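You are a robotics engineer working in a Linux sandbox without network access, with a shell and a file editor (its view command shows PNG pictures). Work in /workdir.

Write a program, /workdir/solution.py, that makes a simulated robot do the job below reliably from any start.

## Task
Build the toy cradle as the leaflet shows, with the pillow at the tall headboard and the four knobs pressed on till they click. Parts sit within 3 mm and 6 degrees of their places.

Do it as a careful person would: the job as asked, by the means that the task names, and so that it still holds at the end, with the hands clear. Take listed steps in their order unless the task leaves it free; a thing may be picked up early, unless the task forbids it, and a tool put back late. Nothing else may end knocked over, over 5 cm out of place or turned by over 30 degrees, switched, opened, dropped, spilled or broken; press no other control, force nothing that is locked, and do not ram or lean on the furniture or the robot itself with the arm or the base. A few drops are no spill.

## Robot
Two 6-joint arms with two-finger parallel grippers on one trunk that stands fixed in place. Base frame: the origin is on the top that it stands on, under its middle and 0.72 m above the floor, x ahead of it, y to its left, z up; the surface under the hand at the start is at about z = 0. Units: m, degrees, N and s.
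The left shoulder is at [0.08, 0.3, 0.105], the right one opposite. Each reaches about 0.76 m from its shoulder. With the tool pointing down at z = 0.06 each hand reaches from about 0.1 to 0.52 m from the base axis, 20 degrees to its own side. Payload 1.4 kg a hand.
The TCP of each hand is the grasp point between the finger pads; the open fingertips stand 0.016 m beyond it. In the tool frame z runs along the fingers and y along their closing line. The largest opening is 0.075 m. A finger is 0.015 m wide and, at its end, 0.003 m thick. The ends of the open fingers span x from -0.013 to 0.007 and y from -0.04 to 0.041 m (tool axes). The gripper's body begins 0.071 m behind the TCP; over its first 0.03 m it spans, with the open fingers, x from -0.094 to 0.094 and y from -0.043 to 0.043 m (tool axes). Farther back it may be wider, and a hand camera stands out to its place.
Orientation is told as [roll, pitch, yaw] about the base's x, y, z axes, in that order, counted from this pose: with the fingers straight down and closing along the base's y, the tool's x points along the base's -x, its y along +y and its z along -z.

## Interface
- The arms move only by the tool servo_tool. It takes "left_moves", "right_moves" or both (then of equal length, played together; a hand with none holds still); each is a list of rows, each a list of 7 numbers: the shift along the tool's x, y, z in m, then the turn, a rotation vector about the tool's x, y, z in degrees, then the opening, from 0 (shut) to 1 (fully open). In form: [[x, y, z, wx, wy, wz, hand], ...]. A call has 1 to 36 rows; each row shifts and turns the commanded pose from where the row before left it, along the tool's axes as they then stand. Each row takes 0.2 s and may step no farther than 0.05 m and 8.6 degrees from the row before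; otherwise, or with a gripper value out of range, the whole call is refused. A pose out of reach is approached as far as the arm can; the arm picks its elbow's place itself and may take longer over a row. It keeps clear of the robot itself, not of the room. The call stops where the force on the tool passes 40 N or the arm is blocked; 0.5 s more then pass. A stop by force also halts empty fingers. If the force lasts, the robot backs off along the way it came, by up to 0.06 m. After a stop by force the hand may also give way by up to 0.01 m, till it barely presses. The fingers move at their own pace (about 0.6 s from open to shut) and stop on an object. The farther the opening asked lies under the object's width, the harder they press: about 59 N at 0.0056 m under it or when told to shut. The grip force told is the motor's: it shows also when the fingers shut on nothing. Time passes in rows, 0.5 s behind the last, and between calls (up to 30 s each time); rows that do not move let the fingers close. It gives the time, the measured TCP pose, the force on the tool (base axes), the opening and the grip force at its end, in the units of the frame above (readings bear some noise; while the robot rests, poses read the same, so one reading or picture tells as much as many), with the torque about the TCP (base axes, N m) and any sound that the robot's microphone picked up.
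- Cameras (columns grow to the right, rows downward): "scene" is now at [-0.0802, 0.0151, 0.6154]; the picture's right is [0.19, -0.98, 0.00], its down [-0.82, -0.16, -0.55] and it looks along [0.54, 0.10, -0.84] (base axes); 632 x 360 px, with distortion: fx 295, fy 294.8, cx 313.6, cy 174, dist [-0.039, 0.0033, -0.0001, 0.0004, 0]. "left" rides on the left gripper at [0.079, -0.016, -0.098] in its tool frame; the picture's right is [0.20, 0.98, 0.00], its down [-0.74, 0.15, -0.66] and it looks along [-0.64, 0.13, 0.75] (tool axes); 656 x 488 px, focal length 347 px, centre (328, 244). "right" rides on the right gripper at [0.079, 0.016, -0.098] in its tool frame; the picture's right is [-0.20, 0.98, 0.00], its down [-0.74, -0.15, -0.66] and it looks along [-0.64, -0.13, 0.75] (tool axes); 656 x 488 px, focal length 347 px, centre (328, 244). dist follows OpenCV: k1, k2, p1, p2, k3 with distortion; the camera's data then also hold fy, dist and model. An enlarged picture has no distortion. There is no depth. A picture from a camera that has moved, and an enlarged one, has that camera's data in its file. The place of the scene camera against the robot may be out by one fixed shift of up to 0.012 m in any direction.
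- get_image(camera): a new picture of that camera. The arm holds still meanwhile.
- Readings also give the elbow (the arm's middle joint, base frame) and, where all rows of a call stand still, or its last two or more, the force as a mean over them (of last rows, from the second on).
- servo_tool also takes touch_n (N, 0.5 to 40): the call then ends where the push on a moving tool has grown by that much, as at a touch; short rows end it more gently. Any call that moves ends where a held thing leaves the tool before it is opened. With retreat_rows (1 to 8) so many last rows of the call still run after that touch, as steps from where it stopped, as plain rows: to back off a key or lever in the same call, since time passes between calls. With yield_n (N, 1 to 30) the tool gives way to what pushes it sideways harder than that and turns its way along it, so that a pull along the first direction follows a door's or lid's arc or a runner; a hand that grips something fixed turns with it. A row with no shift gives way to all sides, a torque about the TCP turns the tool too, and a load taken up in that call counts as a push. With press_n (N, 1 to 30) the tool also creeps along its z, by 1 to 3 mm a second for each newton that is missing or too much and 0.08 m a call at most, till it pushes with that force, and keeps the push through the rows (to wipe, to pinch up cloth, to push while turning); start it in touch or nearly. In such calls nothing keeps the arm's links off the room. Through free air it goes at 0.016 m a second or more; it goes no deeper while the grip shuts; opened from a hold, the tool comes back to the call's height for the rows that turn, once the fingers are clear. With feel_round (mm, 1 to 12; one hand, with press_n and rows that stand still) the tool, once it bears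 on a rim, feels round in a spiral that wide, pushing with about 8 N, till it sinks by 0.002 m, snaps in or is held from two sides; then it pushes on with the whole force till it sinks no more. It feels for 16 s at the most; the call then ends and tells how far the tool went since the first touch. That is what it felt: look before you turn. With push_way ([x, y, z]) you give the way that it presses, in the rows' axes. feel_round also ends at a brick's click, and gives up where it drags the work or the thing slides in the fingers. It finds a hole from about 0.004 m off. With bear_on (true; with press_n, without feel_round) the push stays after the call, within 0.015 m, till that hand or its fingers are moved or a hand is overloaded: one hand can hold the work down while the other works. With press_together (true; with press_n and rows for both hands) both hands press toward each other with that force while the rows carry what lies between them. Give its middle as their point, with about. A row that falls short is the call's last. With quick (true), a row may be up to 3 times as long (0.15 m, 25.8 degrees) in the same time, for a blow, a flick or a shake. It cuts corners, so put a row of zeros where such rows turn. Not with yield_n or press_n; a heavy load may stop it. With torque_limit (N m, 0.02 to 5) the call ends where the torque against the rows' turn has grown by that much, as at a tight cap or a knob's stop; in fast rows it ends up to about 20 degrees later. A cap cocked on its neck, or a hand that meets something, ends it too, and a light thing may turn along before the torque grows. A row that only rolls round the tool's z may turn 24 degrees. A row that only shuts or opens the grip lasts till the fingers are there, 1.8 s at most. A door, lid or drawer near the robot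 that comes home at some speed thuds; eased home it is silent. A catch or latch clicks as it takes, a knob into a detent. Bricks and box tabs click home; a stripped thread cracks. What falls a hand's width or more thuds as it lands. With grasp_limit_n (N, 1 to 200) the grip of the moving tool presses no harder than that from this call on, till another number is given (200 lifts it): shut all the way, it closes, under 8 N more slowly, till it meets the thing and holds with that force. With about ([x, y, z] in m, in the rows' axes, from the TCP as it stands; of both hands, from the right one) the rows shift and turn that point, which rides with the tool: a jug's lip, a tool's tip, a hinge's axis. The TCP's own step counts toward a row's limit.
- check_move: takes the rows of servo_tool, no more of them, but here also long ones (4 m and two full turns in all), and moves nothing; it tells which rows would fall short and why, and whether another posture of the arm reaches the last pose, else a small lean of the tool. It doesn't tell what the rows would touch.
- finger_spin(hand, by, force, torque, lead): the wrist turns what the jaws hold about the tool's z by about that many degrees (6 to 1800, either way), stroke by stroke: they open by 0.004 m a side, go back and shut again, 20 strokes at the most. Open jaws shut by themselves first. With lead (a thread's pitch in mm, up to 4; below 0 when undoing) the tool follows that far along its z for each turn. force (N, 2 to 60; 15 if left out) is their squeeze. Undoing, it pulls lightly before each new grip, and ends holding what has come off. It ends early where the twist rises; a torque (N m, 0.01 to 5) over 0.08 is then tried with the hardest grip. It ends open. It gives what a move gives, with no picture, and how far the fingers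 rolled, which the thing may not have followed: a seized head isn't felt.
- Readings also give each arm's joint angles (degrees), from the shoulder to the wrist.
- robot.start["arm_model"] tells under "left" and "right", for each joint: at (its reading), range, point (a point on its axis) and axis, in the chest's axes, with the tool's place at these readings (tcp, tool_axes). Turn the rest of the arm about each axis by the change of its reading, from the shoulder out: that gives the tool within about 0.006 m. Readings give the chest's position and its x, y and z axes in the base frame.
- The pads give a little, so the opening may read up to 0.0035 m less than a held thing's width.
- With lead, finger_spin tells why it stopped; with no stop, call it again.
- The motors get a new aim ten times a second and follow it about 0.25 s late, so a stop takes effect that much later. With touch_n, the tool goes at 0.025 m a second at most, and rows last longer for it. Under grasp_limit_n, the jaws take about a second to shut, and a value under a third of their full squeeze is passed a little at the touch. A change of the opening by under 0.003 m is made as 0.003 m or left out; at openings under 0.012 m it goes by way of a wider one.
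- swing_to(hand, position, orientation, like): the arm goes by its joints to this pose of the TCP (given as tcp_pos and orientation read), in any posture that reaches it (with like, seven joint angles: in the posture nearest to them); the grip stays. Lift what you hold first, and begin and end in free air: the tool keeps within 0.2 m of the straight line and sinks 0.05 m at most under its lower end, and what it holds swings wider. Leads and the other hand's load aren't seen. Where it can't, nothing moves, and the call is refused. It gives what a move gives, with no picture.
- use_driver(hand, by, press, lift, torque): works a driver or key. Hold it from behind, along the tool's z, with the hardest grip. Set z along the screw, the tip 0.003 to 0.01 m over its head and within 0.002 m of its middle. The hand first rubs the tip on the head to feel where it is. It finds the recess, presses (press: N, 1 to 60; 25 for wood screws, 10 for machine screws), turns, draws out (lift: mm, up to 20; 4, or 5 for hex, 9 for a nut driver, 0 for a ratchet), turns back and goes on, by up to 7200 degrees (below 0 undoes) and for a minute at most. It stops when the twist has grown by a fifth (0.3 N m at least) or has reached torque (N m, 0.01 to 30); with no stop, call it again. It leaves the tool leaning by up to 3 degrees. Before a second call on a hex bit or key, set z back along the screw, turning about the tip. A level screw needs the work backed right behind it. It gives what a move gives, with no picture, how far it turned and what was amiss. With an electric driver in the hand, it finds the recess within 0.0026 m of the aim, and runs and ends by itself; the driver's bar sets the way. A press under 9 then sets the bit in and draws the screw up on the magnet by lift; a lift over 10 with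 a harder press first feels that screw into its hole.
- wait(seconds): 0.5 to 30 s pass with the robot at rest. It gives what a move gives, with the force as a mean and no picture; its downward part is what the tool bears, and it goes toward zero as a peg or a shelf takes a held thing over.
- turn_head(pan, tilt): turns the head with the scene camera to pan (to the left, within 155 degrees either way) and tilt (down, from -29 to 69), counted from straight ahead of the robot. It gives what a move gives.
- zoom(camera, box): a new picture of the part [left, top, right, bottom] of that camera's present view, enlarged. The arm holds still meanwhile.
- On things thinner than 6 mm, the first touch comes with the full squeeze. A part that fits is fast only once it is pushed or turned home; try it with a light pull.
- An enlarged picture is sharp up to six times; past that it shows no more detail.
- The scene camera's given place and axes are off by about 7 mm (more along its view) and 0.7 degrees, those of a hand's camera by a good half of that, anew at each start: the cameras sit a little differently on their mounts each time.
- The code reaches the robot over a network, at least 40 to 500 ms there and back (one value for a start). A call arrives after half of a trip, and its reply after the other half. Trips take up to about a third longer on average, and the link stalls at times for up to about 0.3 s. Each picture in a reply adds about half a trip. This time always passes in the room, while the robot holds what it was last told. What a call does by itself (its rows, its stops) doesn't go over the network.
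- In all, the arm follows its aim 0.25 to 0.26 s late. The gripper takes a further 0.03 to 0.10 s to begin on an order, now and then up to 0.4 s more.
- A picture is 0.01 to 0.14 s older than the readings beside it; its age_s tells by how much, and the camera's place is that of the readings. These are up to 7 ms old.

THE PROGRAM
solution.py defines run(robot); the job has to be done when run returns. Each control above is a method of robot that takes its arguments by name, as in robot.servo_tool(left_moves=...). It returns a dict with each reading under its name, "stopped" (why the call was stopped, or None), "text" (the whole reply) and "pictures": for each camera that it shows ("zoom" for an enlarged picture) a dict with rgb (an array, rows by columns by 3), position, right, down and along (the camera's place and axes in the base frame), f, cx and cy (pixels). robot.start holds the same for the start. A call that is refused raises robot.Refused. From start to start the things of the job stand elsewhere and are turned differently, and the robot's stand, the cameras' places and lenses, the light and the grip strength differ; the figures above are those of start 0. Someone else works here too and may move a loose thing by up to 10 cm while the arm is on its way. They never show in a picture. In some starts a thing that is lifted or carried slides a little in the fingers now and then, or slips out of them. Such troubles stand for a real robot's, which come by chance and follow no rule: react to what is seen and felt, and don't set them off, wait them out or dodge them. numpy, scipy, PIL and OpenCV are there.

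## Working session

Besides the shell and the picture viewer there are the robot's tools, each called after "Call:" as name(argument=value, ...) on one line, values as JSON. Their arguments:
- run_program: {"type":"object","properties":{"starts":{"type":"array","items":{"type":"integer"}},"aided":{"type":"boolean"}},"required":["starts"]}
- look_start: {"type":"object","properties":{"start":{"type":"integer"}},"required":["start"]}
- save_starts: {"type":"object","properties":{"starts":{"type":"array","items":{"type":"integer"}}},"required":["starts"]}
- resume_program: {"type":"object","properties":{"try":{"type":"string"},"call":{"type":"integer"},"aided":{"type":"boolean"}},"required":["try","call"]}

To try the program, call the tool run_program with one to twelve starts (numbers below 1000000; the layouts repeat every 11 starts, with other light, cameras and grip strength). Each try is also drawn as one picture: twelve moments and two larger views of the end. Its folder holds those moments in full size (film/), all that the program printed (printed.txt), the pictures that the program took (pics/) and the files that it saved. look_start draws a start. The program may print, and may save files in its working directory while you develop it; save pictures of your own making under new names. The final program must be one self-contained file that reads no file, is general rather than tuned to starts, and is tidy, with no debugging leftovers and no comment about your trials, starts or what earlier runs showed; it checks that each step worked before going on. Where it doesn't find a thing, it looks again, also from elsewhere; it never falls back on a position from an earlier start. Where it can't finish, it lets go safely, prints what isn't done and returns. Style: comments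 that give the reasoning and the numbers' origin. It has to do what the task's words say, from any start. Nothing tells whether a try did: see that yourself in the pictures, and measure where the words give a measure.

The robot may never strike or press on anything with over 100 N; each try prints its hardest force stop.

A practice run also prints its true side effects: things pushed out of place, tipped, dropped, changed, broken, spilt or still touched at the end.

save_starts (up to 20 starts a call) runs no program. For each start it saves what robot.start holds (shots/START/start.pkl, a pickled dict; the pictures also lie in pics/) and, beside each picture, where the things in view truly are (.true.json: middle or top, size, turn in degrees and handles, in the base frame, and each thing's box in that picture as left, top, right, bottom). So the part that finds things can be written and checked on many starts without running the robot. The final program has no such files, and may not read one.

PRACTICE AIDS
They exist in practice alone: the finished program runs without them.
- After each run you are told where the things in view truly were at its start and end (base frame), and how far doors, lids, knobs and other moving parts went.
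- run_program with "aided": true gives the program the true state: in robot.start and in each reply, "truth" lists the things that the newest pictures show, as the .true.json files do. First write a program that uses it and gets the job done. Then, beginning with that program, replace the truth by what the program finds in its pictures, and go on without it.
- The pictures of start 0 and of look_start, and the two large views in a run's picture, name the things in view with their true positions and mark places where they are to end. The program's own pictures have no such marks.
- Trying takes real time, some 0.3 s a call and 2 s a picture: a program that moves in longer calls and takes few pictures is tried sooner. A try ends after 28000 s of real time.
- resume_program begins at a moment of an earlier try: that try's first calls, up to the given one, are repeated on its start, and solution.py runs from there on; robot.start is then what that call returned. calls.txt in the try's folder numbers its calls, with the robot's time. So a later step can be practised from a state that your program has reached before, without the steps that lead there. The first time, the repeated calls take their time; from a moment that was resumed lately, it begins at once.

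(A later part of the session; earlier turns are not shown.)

```bash
cd /workdir; ls; wc -l src/*.py dev/*.py; cat src/a_base.py
```

```text
build.py
dev
mont.py
pics
runs
shots
solution.py
src
start0
tmp
  147 src/a_base.py
  174 src/b_shapes.py
  247 src/c_sight.py
  134 src/d_belief.py
  126 src/e_arm.py
  174 src/f_world.py
   20 dev/an1.py
   38 dev/an2.py
   23 dev/an3.py
    9 dev/an4.py
   23 dev/an5.py
   12 dev/an6.py
   18 dev/an7.py
   28 dev/dv.py
   52 dev/hook.py
    1 dev/hook2.py
   83 dev/kin.py
   16 dev/mont.py
   10 dev/plot.py
   38 dev/refine.py
   11 dev/t1.py
    8 dev/t2.py
   28 dev/t3.py
   29 dev/t4.py
   45 dev/t5.py
    9 dev/t6.py
   16 dev/t_col.py
   15 dev/x_survey.py
 1534 total
import math

import cv2
import numpy as np
from scipy.spatial import ConvexHull
from scipy.spatial.transform import Rotation

MM = 0.001
DEG = math.pi / 180


# ---------------------------------------------------------------- poses

def rot(vector):
    return cv2.Rodrigues(np.asarray(vector, float))[0]


def rotvec(matrix):
    return Rotation.from_matrix(matrix).as_rotvec()


def rx(angle):
    return rot([angle * DEG, 0, 0])


def ry(angle):
    return rot([0, angle * DEG, 0])


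def rz(angle):
    return rot([0, 0, angle * DEG])


def frame(axes=np.eye(3), origin=(0, 0, 0)):
    pose = np.eye(4)
    pose[:3, :3], pose[:3, 3] = axes, origin
    return pose


def shift(x=0.0, y=0.0, z=0.0):
    return frame(origin=(x, y, z))


def inv(pose):
    return frame(pose[:3, :3].T, -pose[:3, :3].T @ pose[:3, 3])


def apply(pose, points):
    return np.asarray(points) @ pose[:3, :3].T + pose[:3, 3]


def twist(pose):
    """A small pose as six numbers: its shift and its rotation vector."""
    return np.r_[pose[:3, 3], rotvec(pose[:3, :3])]


def untwist(six):
    return frame(rot(six[3:]), six[:3])


def adjoint(pose):
    """Turns a twist about `pose` into one about the frame that the pose is given in."""
    axes = pose[:3, :3]
    return np.block([[axes, np.cross(pose[:3, 3], axes.T).T], [np.zeros((3, 3)), axes]])


def blend(start, end, part):
    return start @ untwist(part * twist(inv(start) @ end))


def norm(vector):
    return float(np.linalg.norm(vector))


def heading(vector):
    return math.atan2(vector[1], vector[0]) / DEG


def lean(pose):
    """Degrees between a pose's z and the vertical."""
    return math.acos(np.clip(pose[2, 2], -1, 1)) / DEG


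def spread(mm, degrees):
    """Standard deviations of a twist, from mm and degrees (one number or three)."""
    return np.r_[np.ones(3) * mm * MM, np.ones(3) * degrees * DEG]


# ---------------------------------------------------------------- the arms

# Lengths, the forearm's built-in bend and the joint ranges are those of robot.start["arm_model"].
SIDE = {"left": 1, "right": -1}
UPPER_ARM, FOREARM, WRIST, BEND, SHOULDER_OUT = 0.264, 0.25224, 0.074, 13.76, 0.02
WRIST_IN_TOOL = np.array([-0.044, 0, -0.1663])
RANGES = np.array([[-148, 173], [-88, 118], [2, 175], [-88, 88], [2, 178], [-118, 118]])
DOWN = np.diag([-1.0, 1, -1])


def arm_base(hand):
    return np.array([0.06, 0.3 * SIDE[hand], 0.1053])


def forward(hand, joints):
    side = SIDE[hand]
    a, b, c, d, e, f = joints
    slopes = np.array([b, b + c - BEND, b + c + d]) * DEG
    links = np.array([UPPER_ARM, FOREARM, WRIST])
    plane = rz(-side * a)
    wrist = arm_base(hand) + plane @ [SHOULDER_OUT + links @ np.sin(slopes), 0, links @ np.cos(slopes)]
    axes = plane @ ry(b + c + d - 180) @ rx(side * (e - 90)) @ rz(side * f) @ DOWN
    return frame(axes, wrist - axes @ WRIST_IN_TOOL)


def inverse(hand, pose):
    """Elbow-up joint angles for a tool pose; the arm stretched toward it if it is too far."""
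    side = SIDE[hand]
    wrist = apply(pose, WRIST_IN_TOOL) - arm_base(hand)
    bearing = heading(wrist)
    m = rz(-bearing) @ pose[:3, :3] @ DOWN
    roll = math.asin(min(1, max(-1, -m[1, 2])))
    pitch, spin = math.atan2(m[0, 2], m[2, 2]), math.atan2(m[1, 0], m[1, 1])
    out = math.hypot(wrist[0], wrist[1]) - SHOULDER_OUT + WRIST * math.sin(pitch)
    up = wrist[2] + WRIST * math.cos(pitch)
    k = min(1, max(-1, (out * out + up * up - UPPER_ARM ** 2 - FOREARM ** 2) / (2 * UPPER_ARM * FOREARM)))
    b = (math.atan2(out, up) - math.atan2(FOREARM * math.sqrt(1 - k * k), UPPER_ARM + FOREARM * k)) / DEG
    c = math.acos(k) / DEG + BEND
    return np.array([-side * bearing, b, c, pitch / DEG + 180 - b - c, 90 + side * roll / DEG, side * spin / DEG])


def reach(hand, pose):
    """Degrees to the nearest joint end; an elbow within 20 degrees of straight counts as one."""
    joints = inverse(hand, pose)
    return min((joints - RANGES[:, 0]).min(), (RANGES[:, 1] - joints).min(), joints[2] - BEND - 20)


def tool(origin, yaw=0.0, tilt=0.0):
    """Tool pose with the camera looking toward `yaw` and the fingers tilted that way from straight down."""
    return frame(rz(yaw) @ ry(-tilt) @ DOWN, origin)


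def camera_mount(hand):
    """The hand camera (right, down, along) in the tool frame, as the robot tells it."""
    side = SIDE[hand]
    axes = np.array([[0.2035 * side, 0.9792, 0], [-0.739, 0.153 * side, -0.656], [-0.6425, 0.133 * side, 0.7548]])
    return frame(Rotation.from_matrix(axes.T).as_matrix(), [0.0787, -0.0167 * side, -0.097])
```

```bash
cd /workdir; cat src/b_shapes.py
```

```text
# ---------------------------------------------------------------- shapes

TABLE, WOOD, PINK, WHITE, BROWN, FOAM, DARK, HOLE = range(8)


class Solid:
    """A convex piece of one colour, given by its corners in mm. Vague ones only hide and obstruct."""

    def __init__(self, corners, colour, vague=False):
        hull = ConvexHull(np.asarray(corners, float) * MM)
        self.colour, self.vague = colour, vague
        self.corners = hull.points[hull.vertices]
        self.low, self.high, self.centre = hull.min_bound, hull.max_bound, self.corners.mean(0)
        self.radius = np.linalg.norm(self.corners - self.centre, axis=1).max()
        self.planes = np.unique(hull.equations.round(7), axis=0)
        face = np.repeat(np.arange(len(hull.simplices)), 3)
        other = hull.neighbors.ravel()
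        ends = hull.simplices[:, [[1, 2], [2, 0], [0, 1]]].reshape(-1, 2)
        keep = (face < other) & ((hull.equations[face, :3] * hull.equations[other, :3]).sum(1) < 0.99999)
        self.edges = hull.points[ends[keep]]
        self.sides = np.stack([hull.equations[face[keep]], hull.equations[other[keep]]], 1)

    def outline(self, eye):
        """The edges between a face that the eye sees and one that it doesn't."""
        facing = self.sides @ np.r_[eye, 1] > 0
        return self.edges[facing[:, 0] != facing[:, 1]]

    def entry(self, eye, rays):
        """How far along each unit ray the solid begins (inf on a miss)."""
        found = np.full(len(rays), np.inf)
        to_centre = self.centre - eye
        near = np.flatnonzero(to_centre @ to_centre - (rays @ to_centre) ** 2 < self.radius ** 2)
        if len(near):
            rate = rays[near] @ self.planes[:, :3].T + 1e-12
            cross = -(self.planes @ np.r_[eye, 1]) / rate
            first, last = np.where(rate < 0, cross, -np.inf).max(1), np.where(rate > 0, cross, np.inf).min(1)
            found[near] = np.where((first < last) & (first > 0), first, np.inf)
        return found

    def gap(self, points):
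        """A lower bound on each point's distance to the solid (negative inside)."""
        return (points @ self.planes[:, :3].T + self.planes[:, 3]).max(1)


def block(centre, size, colour, bevel=0.0, vague=False):
    """A box standing on `centre`, with its edges taken off by `bevel`."""
    signs = np.array([[x, y, z] for x in (-1, 1) for y in (-1, 1) for z in (-1, 1)])
    corners = [signs * (np.array(size) / 2 - bevel * (1 - axis)) for axis in np.eye(3)]
    return Solid(np.vstack(corners) + centre + [0, 0, size[2] / 2], colour, vague)


def turned(profile, colour, x=0.0, y=0.0):
    """A convex turned piece from (radius, height) pairs."""
    angles = np.arange(32) * math.pi / 16
    return Solid([[x + r * math.cos(a), y + r * math.sin(a), z] for r, z in profile for a in angles], colour)


def slab(outline, x, thickness, colour, vague=False):
    """A plate across x, from the (y, z) corners of one half."""
    return Solid([[x + s * thickness / 2, t * y, z] for y, z in outline for s in (-1, 1) for t in (-1, 1)],
                 colour, vague)


def hole(radius, x, y, z):
    return turned([(radius, z), (radius, z + 0.02)], HOLE, x, y)


def pegs(y, top):
    """The 8 mm peg under a post or spindle and the 6.6 mm peg on it; both end in a chamfer."""
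    return [turned([(2.8, -11), (4, -9.8), (4, 0)], WOOD, 0, y),
            turned([(3.3, 66), (3.3, top - 1.1), (2.2, top)], WOOD, 0, y)]


def end_board(outline):
    posts = [block((0, y, 0), (14, 14, 66), WHITE, 0.6) for y in (-45, 45)]
    return posts + pegs(-45, 85) + pegs(45, 85) + [slab(outline, 0, 7, WHITE)]


def finger(side):
    """A finger, a wedge with its pad in the tool's plane y = 0: levels of (z, far x, inner y, outer y)."""
    levels = [(16, -5, 0, 2.7), (-11, -29, 0, 7.55), (-36, -55, 2, 18), (-44, -64, 2, 22), (-68, -96, 2, 24)]
    return [Solid([[x, side * y, z] for z, far, inner, outer in levels[k:k + 2] for x in (5.5, far)
                   for y in (inner, outer)], DARK, vague=k > 0) for k in range(4)]


# All sizes in mm, measured in enlarged pictures. A part's origin is the middle of the face it rests
# on in the finished cradle, and its x runs along the cradle, toward the headboard.
HOLE_X, HOLE_Y = (-84, -28, 28, 84), 45
SHAPES = {
    "floor": [block((0, 0, 20.2), (192, 112, 15.8), WOOD)]
    + [slab([(78, 20), (78, 14), (60, 5), (40, 0)], x, 12, WOOD, vague=True) for x in (-68, 68)]
    + [hole(4.2, x, y, 36) for x in HOLE_X for y in (-HOLE_Y, HOLE_Y)],
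    "holder": [block((0, 0, 0.2), (186, 120, 15.8), BROWN)],
    "headboard": end_board([(38, 7), (38, 54), (31, 68), (24, 77.5), (16, 82.5), (8, 85.3), (0, 86)]),
    "footboard": end_board([(38, 7), (38, 53.5), (20, 55.3), (0, 56)]),
    "spindle": pegs(0, 74) + [turned([(7, 0), (7, 5), (5.3, 9)], PINK), turned([(5.3, 57), (7, 61), (7, 66)], PINK),
                              turned([(5.3, 9), (7.55, 22), (7.55, 44), (5.3, 57)], PINK)],
    "mattress": [block((0, 0, 0), (148, 58, 15.5), FOAM, 2.6), block((52.8, 0, 15.5), (33.6, 46.2, 10.5), WHITE, 3)],
    "rail": [block((0, 0, 0.2), (190, 16.1, 9.8), WHITE)] + [hole(3.75, x, 0, 10) for x in HOLE_X],
    "knob": [turned([(8.45, 0), (8.45, 8)], PINK),
             turned([(8.3, 8), (10, 13.4), (10, 18.8), (8.8, 20.8), (4, 24)], PINK)],
    # An A3 sheet leaning back on a prop; the origin is the middle of its lower edge.
    "leaflet": [Solid([[x + t, y, z] for x, z in ((0, 0), (135, 265)) for y in (-210, 210) for t in (0, 1)], WHITE),
                Solid([[x, y, z] for x, z in ((6, 0), (138, 255), (193, 0)) for y in (-205, 205)], WHITE, vague=True)],
    "finger+": finger(1),
    "finger-": finger(-1),
    # The gripper's body, the wrist, and the camera on its boom.
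    "palm": [block(centre, size, DARK, vague=True) for centre, size in (
        ((-44, 0, -101), (104, 110, 35)), ((-44, 0, -210), (70, 70, 110)),
        ((88, 0, -128), (42, 76, 44)), ((30, 0, -135), (90, 50, 25)))],
    "link": [block((0, 0, -30), (85, 85, 320), DARK, 15, vague=True)],
    "foot": [block((0, 0, 0), (110, 110, 130), DARK, 15, vague=True), block((0, 0, 0), (75, 200, 6), DARK, vague=True)],
    "mast": [block((-20, 0, 0), (110, 100, 45), DARK, 10, vague=True), block((-30, 0, 0), (80, 60, 300), DARK, vague=True)],
}


class Body:
    """Some solids at a pose."""

    def __init__(self, solids, pose):
        self.solids, self.pose = solids, pose

    def moved(self, move):
        return Body(self.solids, move @ self.pose)

    def corners(self):
        return apply(self.pose, np.vstack([solid.corners for solid in self.solids]))


def skin(solids, spacing):
    """Points along the edges of some solids, no two in the same cube of `spacing`."""
    ends = np.vstack([solid.edges for solid in solids])
    points = np.vstack([np.linspace(a, b, 2 + int(2 * norm(b - a) / spacing)) for a, b in ends])
    return points[np.unique(np.floor(points / spacing), axis=0, return_index=True)[1]]


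def clearance(points, bodies, enough):
    """The least distance from the points to the bodies, up to `enough`."""
    for body in bodies:
        own = apply(inv(body.pose), points)
        for solid in body.solids:
            near = own[((own > solid.low - enough) & (own < solid.high + enough)).all(1)]
            if len(near) and solid.colour != HOLE:
                enough = min(enough, solid.gap(near).min())
        if enough < 0:
            break
    return enough


def gripper(pose, width):
    return [Body(SHAPES["finger+"], pose @ shift(y=width / 2)), Body(SHAPES["finger-"], pose @ shift(y=-width / 2)),
            Body(SHAPES["palm"], pose)]


def links(hand, joints):
    """An arm's foot, upper arm and forearm."""
    plane = frame(rz(-SIDE[hand] * joints[0]), arm_base(hand)) @ shift(x=SHOULDER_OUT)
    upper = plane @ frame(ry(joints[1]))
    fore = upper @ frame(ry(joints[2] - BEND), (0, 0, UPPER_ARM))
    return [Body(SHAPES["foot"], shift(*arm_base(hand)[:2])), Body(SHAPES["link"], upper), Body(SHAPES["link"], fore)]


def cast(bodies, eye, rays):
    """Distance to the first solid on each unit ray, and its colour."""
    depth, colour = np.full(len(rays), np.inf), np.full(len(rays), TABLE)
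    for body in bodies:
        own_eye, own_rays = apply(inv(body.pose), eye), rays @ body.pose[:3, :3]
        for solid in body.solids:
            entry = solid.entry(own_eye, own_rays)
            nearer = entry < depth
            depth[nearer], colour[nearer] = entry[nearer], solid.colour
    return depth, colour
```

```bash
cd /workdir; cat src/c_sight.py
```

```text
# ---------------------------------------------------------------- pictures

# Hue as (log red/green, log blue/green), which shading hardly changes: each colour's mean, and how
# far it strays across and along the line from grey to it.
HUES = {TABLE: (-0.15, 0.09, 0.05, 0.09), FOAM: (-0.13, 0.06, 0.05, 0.08), WOOD: (0.20, -0.50, 0.055, 0.17),
        PINK: (0.44, -0.01, 0.09, 0.17), WHITE: (0.04, -0.10, 0.05, 0.10), BROWN: (0.33, -0.42, 0.06, 0.13),
        DARK: (0.03, -0.07, 0.06, 0.10)}


def step(value, width):
    return 0.5 + 0.5 * np.tanh(value / width)


def shades(rgb):
    """Hue and log brightness; the 8 keeps the grain of black pixels from counting as colour."""
    lifted = rgb + 8
    return np.stack([np.log(lifted[..., 0] / lifted[..., 1]), np.log(lifted[..., 2] / lifted[..., 1]),
                     np.log(lifted.mean(-1))], -1)


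def lookup(image, pixels):
    flat = pixels.reshape(-1, 2)
    padded = np.zeros(((len(flat) // 512 + 1) * 512, 2), np.float32)
    padded[:len(flat)] = flat
    values = cv2.remap(image, padded.reshape(-1, 512, 2), None, cv2.INTER_LINEAR, borderMode=cv2.BORDER_REPLICATE)
    return values.reshape(len(padded), -1)[:len(flat)].reshape(pixels.shape[:-1] + image.shape[2:])


class Shot:
    """A picture without distortion, and the pose of its camera."""

    def __init__(self, picture, pose):
        self.pose, self.f = pose, picture["f"]
        # Pixel (0, 0) has its middle at (0.5, 0.5) in the camera's data.
        self.middle = np.array([picture["cx"], picture["cy"]]) - 0.5
        self.rgb = cv2.GaussianBlur(picture["rgb"].astype(np.float32), (0, 0), 0.7)
        self.size = np.array(self.rgb.shape[1::-1])
        self.shades = shades(self.rgb)
        # Exposure differs from picture to picture, so brightness counts from that of the blue top.
        blue = self.shades[self.shades[..., 1] - self.shades[..., 0] > 0.15]
        self.level = np.median(blue[:, 2] if len(blue) > 500 else self.shades[..., 2])
        self.maps = {}

    def project(self, points):
        local = apply(inv(self.pose), points)
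        depth = np.maximum(local[..., 2:], 0.005)
        return local[..., :2] / depth * self.f + self.middle, depth[..., 0]

    def rays(self, pixels):
        local = np.c_[(np.atleast_2d(pixels) - self.middle) / self.f, np.ones(len(np.atleast_2d(pixels)))]
        return local / np.linalg.norm(local, axis=1)[:, None] @ self.pose[:3, :3].T

    def at_height(self, pixels, z):
        rays, eye = self.rays(pixels), self.pose[:3, 3]
        return eye + rays * ((z - eye[2]) / np.minimum(rays[:, 2], -0.01))[:, None]

    def shows(self, pixels, border=0):
        return ((pixels > border) & (pixels < self.size - 1 - border)).all(-1)

    def likeness(self, colour, shade):
        """0 to 1: how well these shades suit a colour."""
        u, v, across, along = HUES[colour]
        way = np.array([u, v]) / math.hypot(u, v)
        du, dv, light = shade[..., 0] - u, shade[..., 1] - v, shade[..., 2] - self.level
        off = ((du * way[0] + dv * way[1]) / along) ** 2 + ((du * way[1] - dv * way[0]) / across) ** 2
        hue = 1 / (1 + (off / 3) ** 2)
        if colour == WHITE:
            return hue * step(light + 0.15, 0.25)
        if colour == DARK:
            return hue * step(-0.15 - light, 0.25)
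        if colour == FOAM:
            return hue * step(light - 0.1, 0.3)
        return hue

    def map(self, colour, blur=0):
        if (colour, blur) not in self.maps:
            self.maps[colour, blur] = (cv2.GaussianBlur(self.map(colour), (0, 0), blur) if blur else
                                       self.likeness(colour, self.shades).astype(np.float32))
        return self.maps[colour, blur]


class Marks:
    """Points along the visible outlines of some bodies in one shot, with outward normals and colours."""

    def __init__(self, shot, bodies, others, spacing=4.0, most=500):
        self.shot, eye = shot, shot.pose[:3, 3]
        ends, centres, colours, holes = [], [], [], []
        for body in bodies:
            own_eye = apply(inv(body.pose), eye)
            for solid in body.solids:
                if not solid.vague:
                    edges = apply(body.pose, solid.outline(own_eye))
                    ends.append(edges)
                    centres += [apply(body.pose, solid.centre)] * len(edges)
                    # A hole's rim is an edge of the face around it, with something darker beyond.
                    colours += [body.solids[0].colour if solid.colour == HOLE else solid.colour] * len(edges)
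                    holes += [solid.colour == HOLE] * len(edges)
        ends = np.vstack(ends)
        pixels, depth = shot.project(ends)
        along = pixels[:, 1] - pixels[:, 0]
        length = np.linalg.norm(along, axis=1) * (depth.min(1) > 0.02)
        total = np.cumsum(length)
        at = np.arange(spacing / 2, total[-1], max(spacing, total[-1] / 5000))
        edge = np.searchsorted(total, at)
        part = ((total[edge] - at) / length[edge])[:, None]
        points = ends[edge, 0] * part + ends[edge, 1] * (1 - part)
        pixels, depth = shot.project(points)
        normals = along[edge][:, ::-1] * [1, -1] / length[edge, None]
        normals *= np.sign(((pixels - shot.project(np.array(centres)[edge])[0]) * normals).sum(1))[:, None]
        colours, holes = np.array(colours)[edge], np.array(holes)[edge]
        keep = np.flatnonzero(shot.shows(pixels, 3))
        keep = keep[::1 + len(keep) // (3 * most)]
        # A mark counts if nothing hides it and another colour lies just beyond it.
        n, distance = len(keep), np.linalg.norm(points[keep] - eye, axis=1)
        probes = np.vstack([pixels[keep] + side * normals[keep] for side in (-0.3, 2.0)])
        hit, seen = cast(list(bodies) + list(others), eye, shot.rays(probes))
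        own = np.where(holes[keep], HOLE, colours[keep])
        good = (seen[:n] == own) & (hit[:n] > distance - 0.004) & (seen[n:] != own)
        good &= (hit[n:] > distance - 0.003) | (seen[n:] != DARK)
        keep = keep[good]
        keep = keep[::1 + len(keep) // most]
        self.points, self.colours, self.holes = points[keep], colours[keep], holes[keep]
        self.normals = normals[keep] * np.where(self.holes, -1, 1)[:, None]

    def __len__(self):
        return len(self.points)

    def contrast(self, points, blur):
        """For sets of moved marks: how much more of their colour lies inside than outside."""
        pixels = self.shot.project(points)[0]
        gain = np.zeros(pixels.shape[:-1])
        for colour in set(self.colours):
            mine, image = self.colours == colour, self.shot.map(colour, blur)
            out = self.normals[mine] * blur
            gain[:, mine] = lookup(image, pixels[:, mine] - out) - lookup(image, pixels[:, mine] + out)
        return gain * self.shot.shows(pixels)

    def edges(self, radius):
        """Candidate edges along each normal: their offsets in pixels, and how well each suits its mark."""
        shot = self.shot
        offsets = np.arange(-radius - 3, radius + 4)
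        line = shot.project(self.points)[0][:, None] + offsets[:, None] * self.normals[:, None]
        sideways = self.normals[:, None, ::-1] * [1, -1]
        rgb = sum(lookup(shot.rgb, line + k * sideways) for k in (-1, 0, 1)) / 3
        shade = shades(rgb)
        slope = np.linalg.norm(rgb[:, 2:] - rgb[:, :-2], axis=2)
        before, here, after = slope[:, 1:-3], slope[:, 2:-2], slope[:, 3:-1]
        peak = (here >= before) & (here > after)
        exact = offsets[3:-3] + 0.5 * (after - before) / np.maximum(2 * here - before - after, 1e-6) * peak
        inner, outer = (shade[:, :-6] + shade[:, 1:-5]) / 2, (shade[:, 6:] + shade[:, 5:-1]) / 2
        jump = (((inner - outer) * [1, 1, 0.6]) ** 2).sum(2)
        suits = np.zeros_like(jump)
        for colour in set(self.colours):
            mine = self.colours == colour
            inside, outside = shot.likeness(colour, inner[mine]), shot.likeness(colour, outer[mine])
            suits[mine] = np.sqrt(inside) * (1 - 0.7 * outside * ~self.holes[mine, None])
        suits[self.holes] *= step(inner[self.holes, :, 2] - outer[self.holes, :, 2] - 0.1, 0.08)
        return exact, peak * suits * jump / (jump + 0.1 ** 2)


class Fit:
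    """Moves bodies together till their outlines lie on the edges in a shot.

    The move is a twist about `anchor` with the covariance `prior`. Afterwards `pose` is the moved
    anchor, `support` the share of marks that found an edge, `surprise` the move in standard
    deviations, and `information` and `pull` what the picture alone says about a further twist.
    """

    def __init__(self, shot, bodies, others, anchor, prior):
        self.shot, self.bodies, self.others, self.anchor = shot, bodies, others, anchor
        self.prior = prior + np.diag(spread(0.05, 0.02) ** 2)
        self.twist, self.support, self.surprise = np.zeros(6), 0.0, 0.0
        self.search()
        for radius in (6, 3, 2):
            self.settle(radius)

    @property
    def pose(self):
        return self.anchor @ untwist(self.twist)

    def moved(self):
        return [body.moved(self.pose @ inv(self.anchor)) for body in self.bodies]

    def search(self):
        """A shrinking cloud of random moves finds the right valley on blurred colour maps."""
        random = np.random.default_rng(0)
        marks = Marks(self.shot, self.bodies, self.others, spacing=5, most=160)
        local, stiffness = apply(inv(self.anchor), marks.points), np.linalg.inv(self.prior)
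        cloud = self.prior
        for _ in range(10 if len(marks) > 5 else 0):
            twists = self.twist + random.standard_normal((300, 6)) @ np.linalg.cholesky(cloud).T
            turns = Rotation.from_rotvec(twists[:, 3:]).as_matrix()
            points = apply(self.anchor, local @ turns.transpose(0, 2, 1) + twists[:, None, :3])
            scatter = np.percentile((self.shot.project(points[:40])[0] * marks.normals).sum(2).std(0), 75)
            if scatter < 1.2:
                break
            score = marks.contrast(points, 2 ** int(np.clip(math.log2(scatter), 1, 4))).mean(1)
            best = twists[np.argsort(0.002 * (twists @ stiffness * twists).sum(1) - score)[:30]]
            self.twist, cloud = best.mean(0), 0.25 * cloud + 0.9 * np.cov(best.T)

    def settle(self, radius):
        """Weighted least squares on the edges within `radius` pixels, trusting nearer ones more and more."""
        shot, here = self.shot, self.pose
        self.marks = marks = Marks(shot, self.moved(), self.others)
        if len(marks) < 8:
            self.support = 0.0
            return
        pixels, depth = shot.project(marks.points)
        local = apply(inv(here), marks.points)
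        rates = [((shot.project(apply(here @ untwist(1e-5 * axis), local))[0] - pixels) * marks.normals).sum(1) / 1e-5
                 for axis in np.eye(6)]
        # A third of a pixel for the picture and 0.15 mm for the shapes. Blur and glare also move all
        # edges in or out alike, which would pass for distance; that is a seventh unknown.
        noise = np.hypot(0.35, 0.15 * MM * shot.f / depth)
        rates = np.array(rates + [0.6 * noise]).T
        offsets, suits = marks.edges(radius)
        stiffness, change = np.eye(7), np.zeros(7)
        stiffness[:6, :6] = np.linalg.inv(self.prior)
        for width in np.geomspace(radius / 2, 0.5, 7):
            miss = offsets - (rates @ change)[:, None]
            votes = suits * np.exp(-0.5 * miss ** 2 / (width ** 2 + noise ** 2)[:, None])
            strength = votes.sum(1)
            aim = (votes * offsets).sum(1) / (strength + 1e-9)
            # Neighbouring marks err together, so four count as one.
            weighted = rates.T * strength / (strength + 0.15) / noise ** 2 / 4
            information, pull = weighted @ rates, weighted @ aim
            change = np.linalg.solve(information + stiffness, pull - stiffness @ np.r_[self.twist, 0])
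        share = information[:6, 6] / (information[6, 6] + 1)
        self.information = information[:6, :6] - np.outer(share, information[6, :6])
        self.pull = pull[:6] - share * pull[6] - self.information @ change[:6]
        self.twist = twist(untwist(self.twist) @ untwist(change[:6]))
        self.surprise = math.sqrt(self.twist @ stiffness[:6, :6] @ self.twist)
        self.hits = strength > 0.15
        self.support = float(self.hits.mean())

    def fill(self):
        """How much of the area that the bodies should show has their colour."""
        shot, bodies = self.shot, self.moved()
        corners = np.clip(shot.project(np.vstack([body.corners() for body in bodies]))[0], 0, shot.size - 1)
        pixels = np.random.default_rng(0).uniform(corners.min(0), corners.max(0), (1500, 2))
        eye, rays = shot.pose[:3, 3], shot.rays(pixels)
        depth, colours = cast(bodies, eye, rays)
        seen = (depth < cast(self.others, eye, rays)[0]) & (colours != HOLE)
        votes = [lookup(shot.map(colour), pixels[seen & (colours == colour)]) for colour in set(colours[seen])]
        return float((np.concatenate(votes) > 0.2).mean()) if votes else 0.0
```

```bash
cd /workdir; cat src/d_belief.py src/e_arm.py
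```

```text
# ---------------------------------------------------------------- what is known, and how well

class Belief:
    """One Kalman filter over all poses and calibrations. A pose errs by a twist in its own frame."""

    def __init__(self):
        self.value, self.slot, self.covariance = {}, {}, np.zeros((0, 0))

    def set(self, name, value, variance):
        if name not in self.slot:
            self.slot[name] = len(self.covariance) + np.arange(len(variance))
            self.covariance = np.pad(self.covariance, (0, len(variance)))
        self.value[name] = value
        self.loosen(name, variance, keep=0)

    def loosen(self, name, variance, keep=1.0):
        slot = self.slot[name]
        self.covariance[slot] *= keep
        self.covariance[:, slot] *= keep
        self.covariance[np.ix_(slot, slot)] += variance

    @staticmethod
    def nudged(value, change):
        return value + change if value.ndim == 1 else value @ untwist(change)

    def rates(self, function, names):
        """How the pose that `function` gives twists with each unknown."""
        rates, back = np.zeros((6, len(self.covariance))), inv(function())
        for name in set(names):
            value, slot = self.value[name], self.slot[name]
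            for column, axis in zip(slot, np.eye(len(slot))):
                self.value[name] = self.nudged(value, 1e-5 * axis)
                rates[:, column] = twist(back @ function()) / 1e-5
            self.value[name] = value
        return rates

    def doubt(self, function, names):
        rates = self.rates(function, names)
        return rates @ self.covariance @ rates.T

    def observe(self, function, names, fit):
        """Takes in a fit of the pose that `function` gives; repeated, as first errors are large."""
        # However many pixels agree, one picture is not trusted to better than this.
        damping = np.linalg.inv(np.eye(6) + fit.information @ np.diag(spread(0.1, 0.08) ** 2))
        information, pull = damping @ fit.information, damping @ fit.pull
        seen, start, change = inv(fit.shot.pose) @ fit.pose, dict(self.value), np.zeros(len(self.covariance))
        for _ in range(3 if norm(fit.twist[3:]) > DEG else 1):
            rates = self.rates(function, names)
            reach = self.covariance @ rates.T
            gain = reach @ np.linalg.inv(np.eye(6) + information @ rates @ reach)
            change = gain @ (pull - information @ (twist(inv(seen) @ function()) - rates @ change))
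            self.value = {name: self.nudged(value, change[self.slot[name]]) for name, value in start.items()}
        shrunk = self.covariance - gain @ information @ reach.T
        self.covariance = (shrunk + shrunk.T) / 2


class Placed:
    """Something with an uncertain pose, in the room or on its parent."""

    def __init__(self, belief, parent, local, sigma):
        self.belief = belief
        self.put(parent, local, sigma)

    def put(self, parent, local, sigma):
        self.parent = parent
        self.belief.set(self, untwist(twist(local)), np.zeros((6, 6)))
        self.loosen(sigma)

    def loosen(self, sigma):
        """Adds doubt along the parent's axes, turning about the pivot."""
        local = self.belief.value[self]
        carry = adjoint(inv(local) @ shift(*self.pivot()))
        self.belief.loosen(self, carry @ np.diag(sigma ** 2) @ carry.T)

    def pivot(self):
        return self.local()[:3, 3]

    def local(self):
        return self.belief.value[self]

    def pose(self):
        return self.parent.pose() @ self.local() if self.parent else self.local()

    def names(self):
        return [self] + (self.parent.names() if self.parent else [])


class Thing(Placed):
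    """A part, the cradle's floor or the holder. `done` once it sits in its place in the cradle."""

    def __init__(self, belief, kind, parent, local, sigma):
        self.kind, self.done = kind, False
        super().__init__(belief, parent, local, sigma)

    def held(self):
        return isinstance(self.parent, Arm)

    def pivot(self):
        return PINCH if self.held() else super().pivot()

    def body(self):
        return Body(SHAPES[self.kind], self.pose())


class Camera(Placed):
    def __init__(self, robot, name, belief, parent, local, sigma):
        super().__init__(belief, parent, local, sigma)
        self.robot, self.name, self.lens = robot, name, robot.start["pictures"][name]
        self.size = np.array(self.lens["rgb"].shape[1::-1])

    def whole(self):
        """The scene camera's lens distorts, but not in an enlargement, even of the whole view."""
        if self.parent:
            return Shot(self.robot.get_image(camera=self.name)["pictures"][self.name], self.pose())
        return self.zoom(np.zeros(2), self.size)

    def zoom(self, low, high):
        reply = self.robot.zoom(camera=self.name, box=[float(edge) for edge in (*low, *high)])
        return Shot(reply["pictures"]["zoom"], self.pose())

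    def close_up(self, points, margin):
        """A picture of these points and `margin` around them, enlarged at most the six times that stay sharp."""
        local = apply(inv(self.pose()), points)
        flat = local[:, :2] / np.maximum(local[:, 2:], 0.02)
        square = np.minimum((flat ** 2).sum(1, keepdims=True), 2)
        k1, k2 = self.lens.get("dist", (0, 0))[:2]
        pixels = flat * (1 + k1 * square + k2 * square ** 2) * self.lens["f"] + [self.lens["cx"], self.lens["cy"]]
        pixels = np.clip(pixels, 0, self.size)
        span = np.ptp(pixels, axis=0) + 2 * margin * self.lens["f"] / max(local[:, 2].mean(), 0.05)
        half = self.size / 2 * np.clip((span / self.size).max(), 1 / 6, 1)
        middle = np.clip((pixels.min(0) + pixels.max(0)) / 2, half, self.size - half)
        return self.zoom(middle - half, middle + half)


# ---------------------------------------------------------------- moving an arm

# How far each joint's command may stray before friction lets it follow, in degrees, and the joints'
# stiffness in N m a radian; both from the readings as small moves and presses are made.
STICTION = np.array([0.55, 1.1, 0.95, 0.8, 0.7, 0.75])
STIFFNESS = np.array([80, 80, 80, 10, 10, 10])
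# With the elbow shaken against the other joints the fingertips stay nearly where they are.
SHAKE = STICTION * [1, 1, -1, 1, 1, 1]
FULL_OPENING, FINGERTIP = 75 * MM, 16 * MM
PINCH = np.array([0, 0, 8 * MM])


class Setback(Exception):
    """Something didn't go as planned; looking and planning anew may mend it."""


class Arm(Placed):
    """An arm's true tool pose is its readings, plus joint offsets and flex, plus a local remainder."""

    REMAINDER = spread(1.2, 0.25)

    def __init__(self, robot, hand, belief):
        super().__init__(belief, None, np.eye(4), self.REMAINDER)
        self.robot, self.hand = robot, hand
        # The readings are told to be 2 to 6 degrees off, most of it in the wrist. Flex is in degrees a metre.
        belief.set(hand, np.zeros(9), np.diag(np.array([0.6, 1.2, 1.5, 1.5, 1.5, 3, 2, 2, 3]) ** 2))
        self.camera = Camera(robot, hand, belief, self, camera_mount(hand), spread([3.5, 3.5, 3.5], 0.3))
        self.joints = self.command = self.reading(robot.start)
        self.width = self.opening = robot.start[hand + "_width"]
        self.sag, self.force, self.clicks = np.zeros(6), np.zeros(3), 0

    def reading(self, reply):
        axes = Rotation.from_euler("xyz", reply[self.hand + "_orientation"], degrees=True).as_matrix() @ DOWN
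        return inverse(self.hand, frame(axes, reply[self.hand + "_tcp_pos"]))

    def offsets(self, joints):
        """True less read angles; shoulder, elbow and wrist bend with the level length of what they carry."""
        known = self.belief.value[self.hand]
        slopes = (np.cumsum(joints[1:4]) - [0, BEND, 0]) * DEG
        levers = np.cumsum((np.array([UPPER_ARM, FOREARM, 0.15]) * np.sin(slopes))[::-1])[::-1]
        return known[:6] + np.r_[0, known[6:] * (levers - [0.4, 0.3, 0.05]), 0, 0]

    def pose_at(self, joints):
        return forward(self.hand, joints + self.offsets(joints)) @ self.local()

    def pose(self):
        return self.pose_at(self.joints)

    def aim(self, pose):
        """The readings at which the tool truly has this pose."""
        true = inverse(self.hand, pose @ inv(self.local()))
        return true - self.offsets(true - self.offsets(true))

    def names(self):
        return [self, self.hand]

    def pivot(self):
        return np.zeros(3)

    def bodies(self):
        return gripper(self.pose(), self.width) + links(self.hand, self.joints)

    def note(self, reply, slack):
        """Takes in a reply. What was learnt of the remainder fades over 0.2 m or 60 degrees of travel."""
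        joints = self.reading(reply)
        travel = twist(inv(forward(self.hand, self.joints)) @ forward(self.hand, joints))
        keep = math.exp(-norm(travel[:3]) / 0.2 - norm(travel[3:]) / (60 * DEG))
        self.belief.value[self] = untwist(keep * twist(self.local()))
        self.belief.loosen(self, np.diag((1 - keep ** 2) * self.REMAINDER ** 2 + slack ** 2), keep)
        self.joints, self.width = joints, reply[self.hand + "_width"]
        self.force = np.array(reply.get(self.hand + "_mean force") or reply[self.hand + "_wrist_force"])
        self.clicks += "click" in reply["text"]

    def rows(self, start, end):
        """Rows from one command to another, evenly in the joints, within 35 mm and 7 degrees each."""
        count = 1
        while True:
            poses = [forward(self.hand, joints) for joints in np.linspace(start, end, count + 1)]
            steps = np.array([twist(inv(a) @ b) for a, b in zip(poses, poses[1:])]) / spread(1000, 1)
            excess = max(np.linalg.norm(steps[:, :3], axis=1).max() / 0.035, np.linalg.norm(steps[:, 3:], axis=1).max() / 7)
            if excess <= 1:
                return [step.tolist() + [min(1.0, self.opening / FULL_OPENING)] for step in steps]
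            count = math.ceil(count * excess)

    def play(self, commands, slack=spread(0.7, 0.1)):
        """Commands these joint angles in turn. `slack` is how far gear play may leave the tool from its reading."""
        rows = [row for a, b in zip([self.command] + commands, commands) for row in self.rows(a, b)]
        for first in range(0, len(rows), 36):
            reply = self.robot.servo_tool(**{self.hand + "_moves": rows[first:first + 36]})
            self.note(reply, slack)
            if reply["stopped"]:
                # After a stop the command lies about where the tool is.
                self.command = self.joints + self.sag
                raise Setback(reply["stopped"])
        self.command = commands[-1]

    def glide(self, path):
        """Goes through these readings, each joint's command led by its friction so that the tool keeps to them."""
        leads = STICTION * np.clip(np.diff([self.joints] + path, axis=0) / 0.3, -0.8, 0.8)
        self.play([joints + self.sag + lead for joints, lead in zip(path, leads)] + [path[-1] + self.sag + leads[-1]])

    def shake(self, joints, sizes):
        """Rocks the command about these angles, two rows to a side; the joints end up in the middle of their friction."""
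        centre = joints + self.sag
        self.play([centre + SHAKE * size * (-1) ** k for k, size in enumerate(sizes) for _ in range(2)] + [centre] * 2,
                  spread(0.25, 0.04))

    def settle(self, joints):
        """Comes to rest at these readings, to about half a millimetre once the sag here is known."""
        self.shake(joints, np.linspace(1.8, 0.5, 14))
        self.sag = self.sag + 0.65 * np.clip(joints - self.joints, -2, 2)

    def wind_up(self, force):
        """How far the command must lead each joint for the pinch to exert this force and no other."""
        places = [apply(forward(self.hand, self.joints + 0.01 * axis), PINCH) for axis in np.eye(6)]
        levers = (np.array(places) - apply(forward(self.hand, self.joints), PINCH)) / (0.01 * DEG)
        return levers @ force / STIFFNESS / DEG

    def relax(self):
        self.play([self.joints + self.sag] * 2)

    def grip(self, opening):
        self.opening = opening
        self.play([self.command], spread(0.1, 0.02))
```

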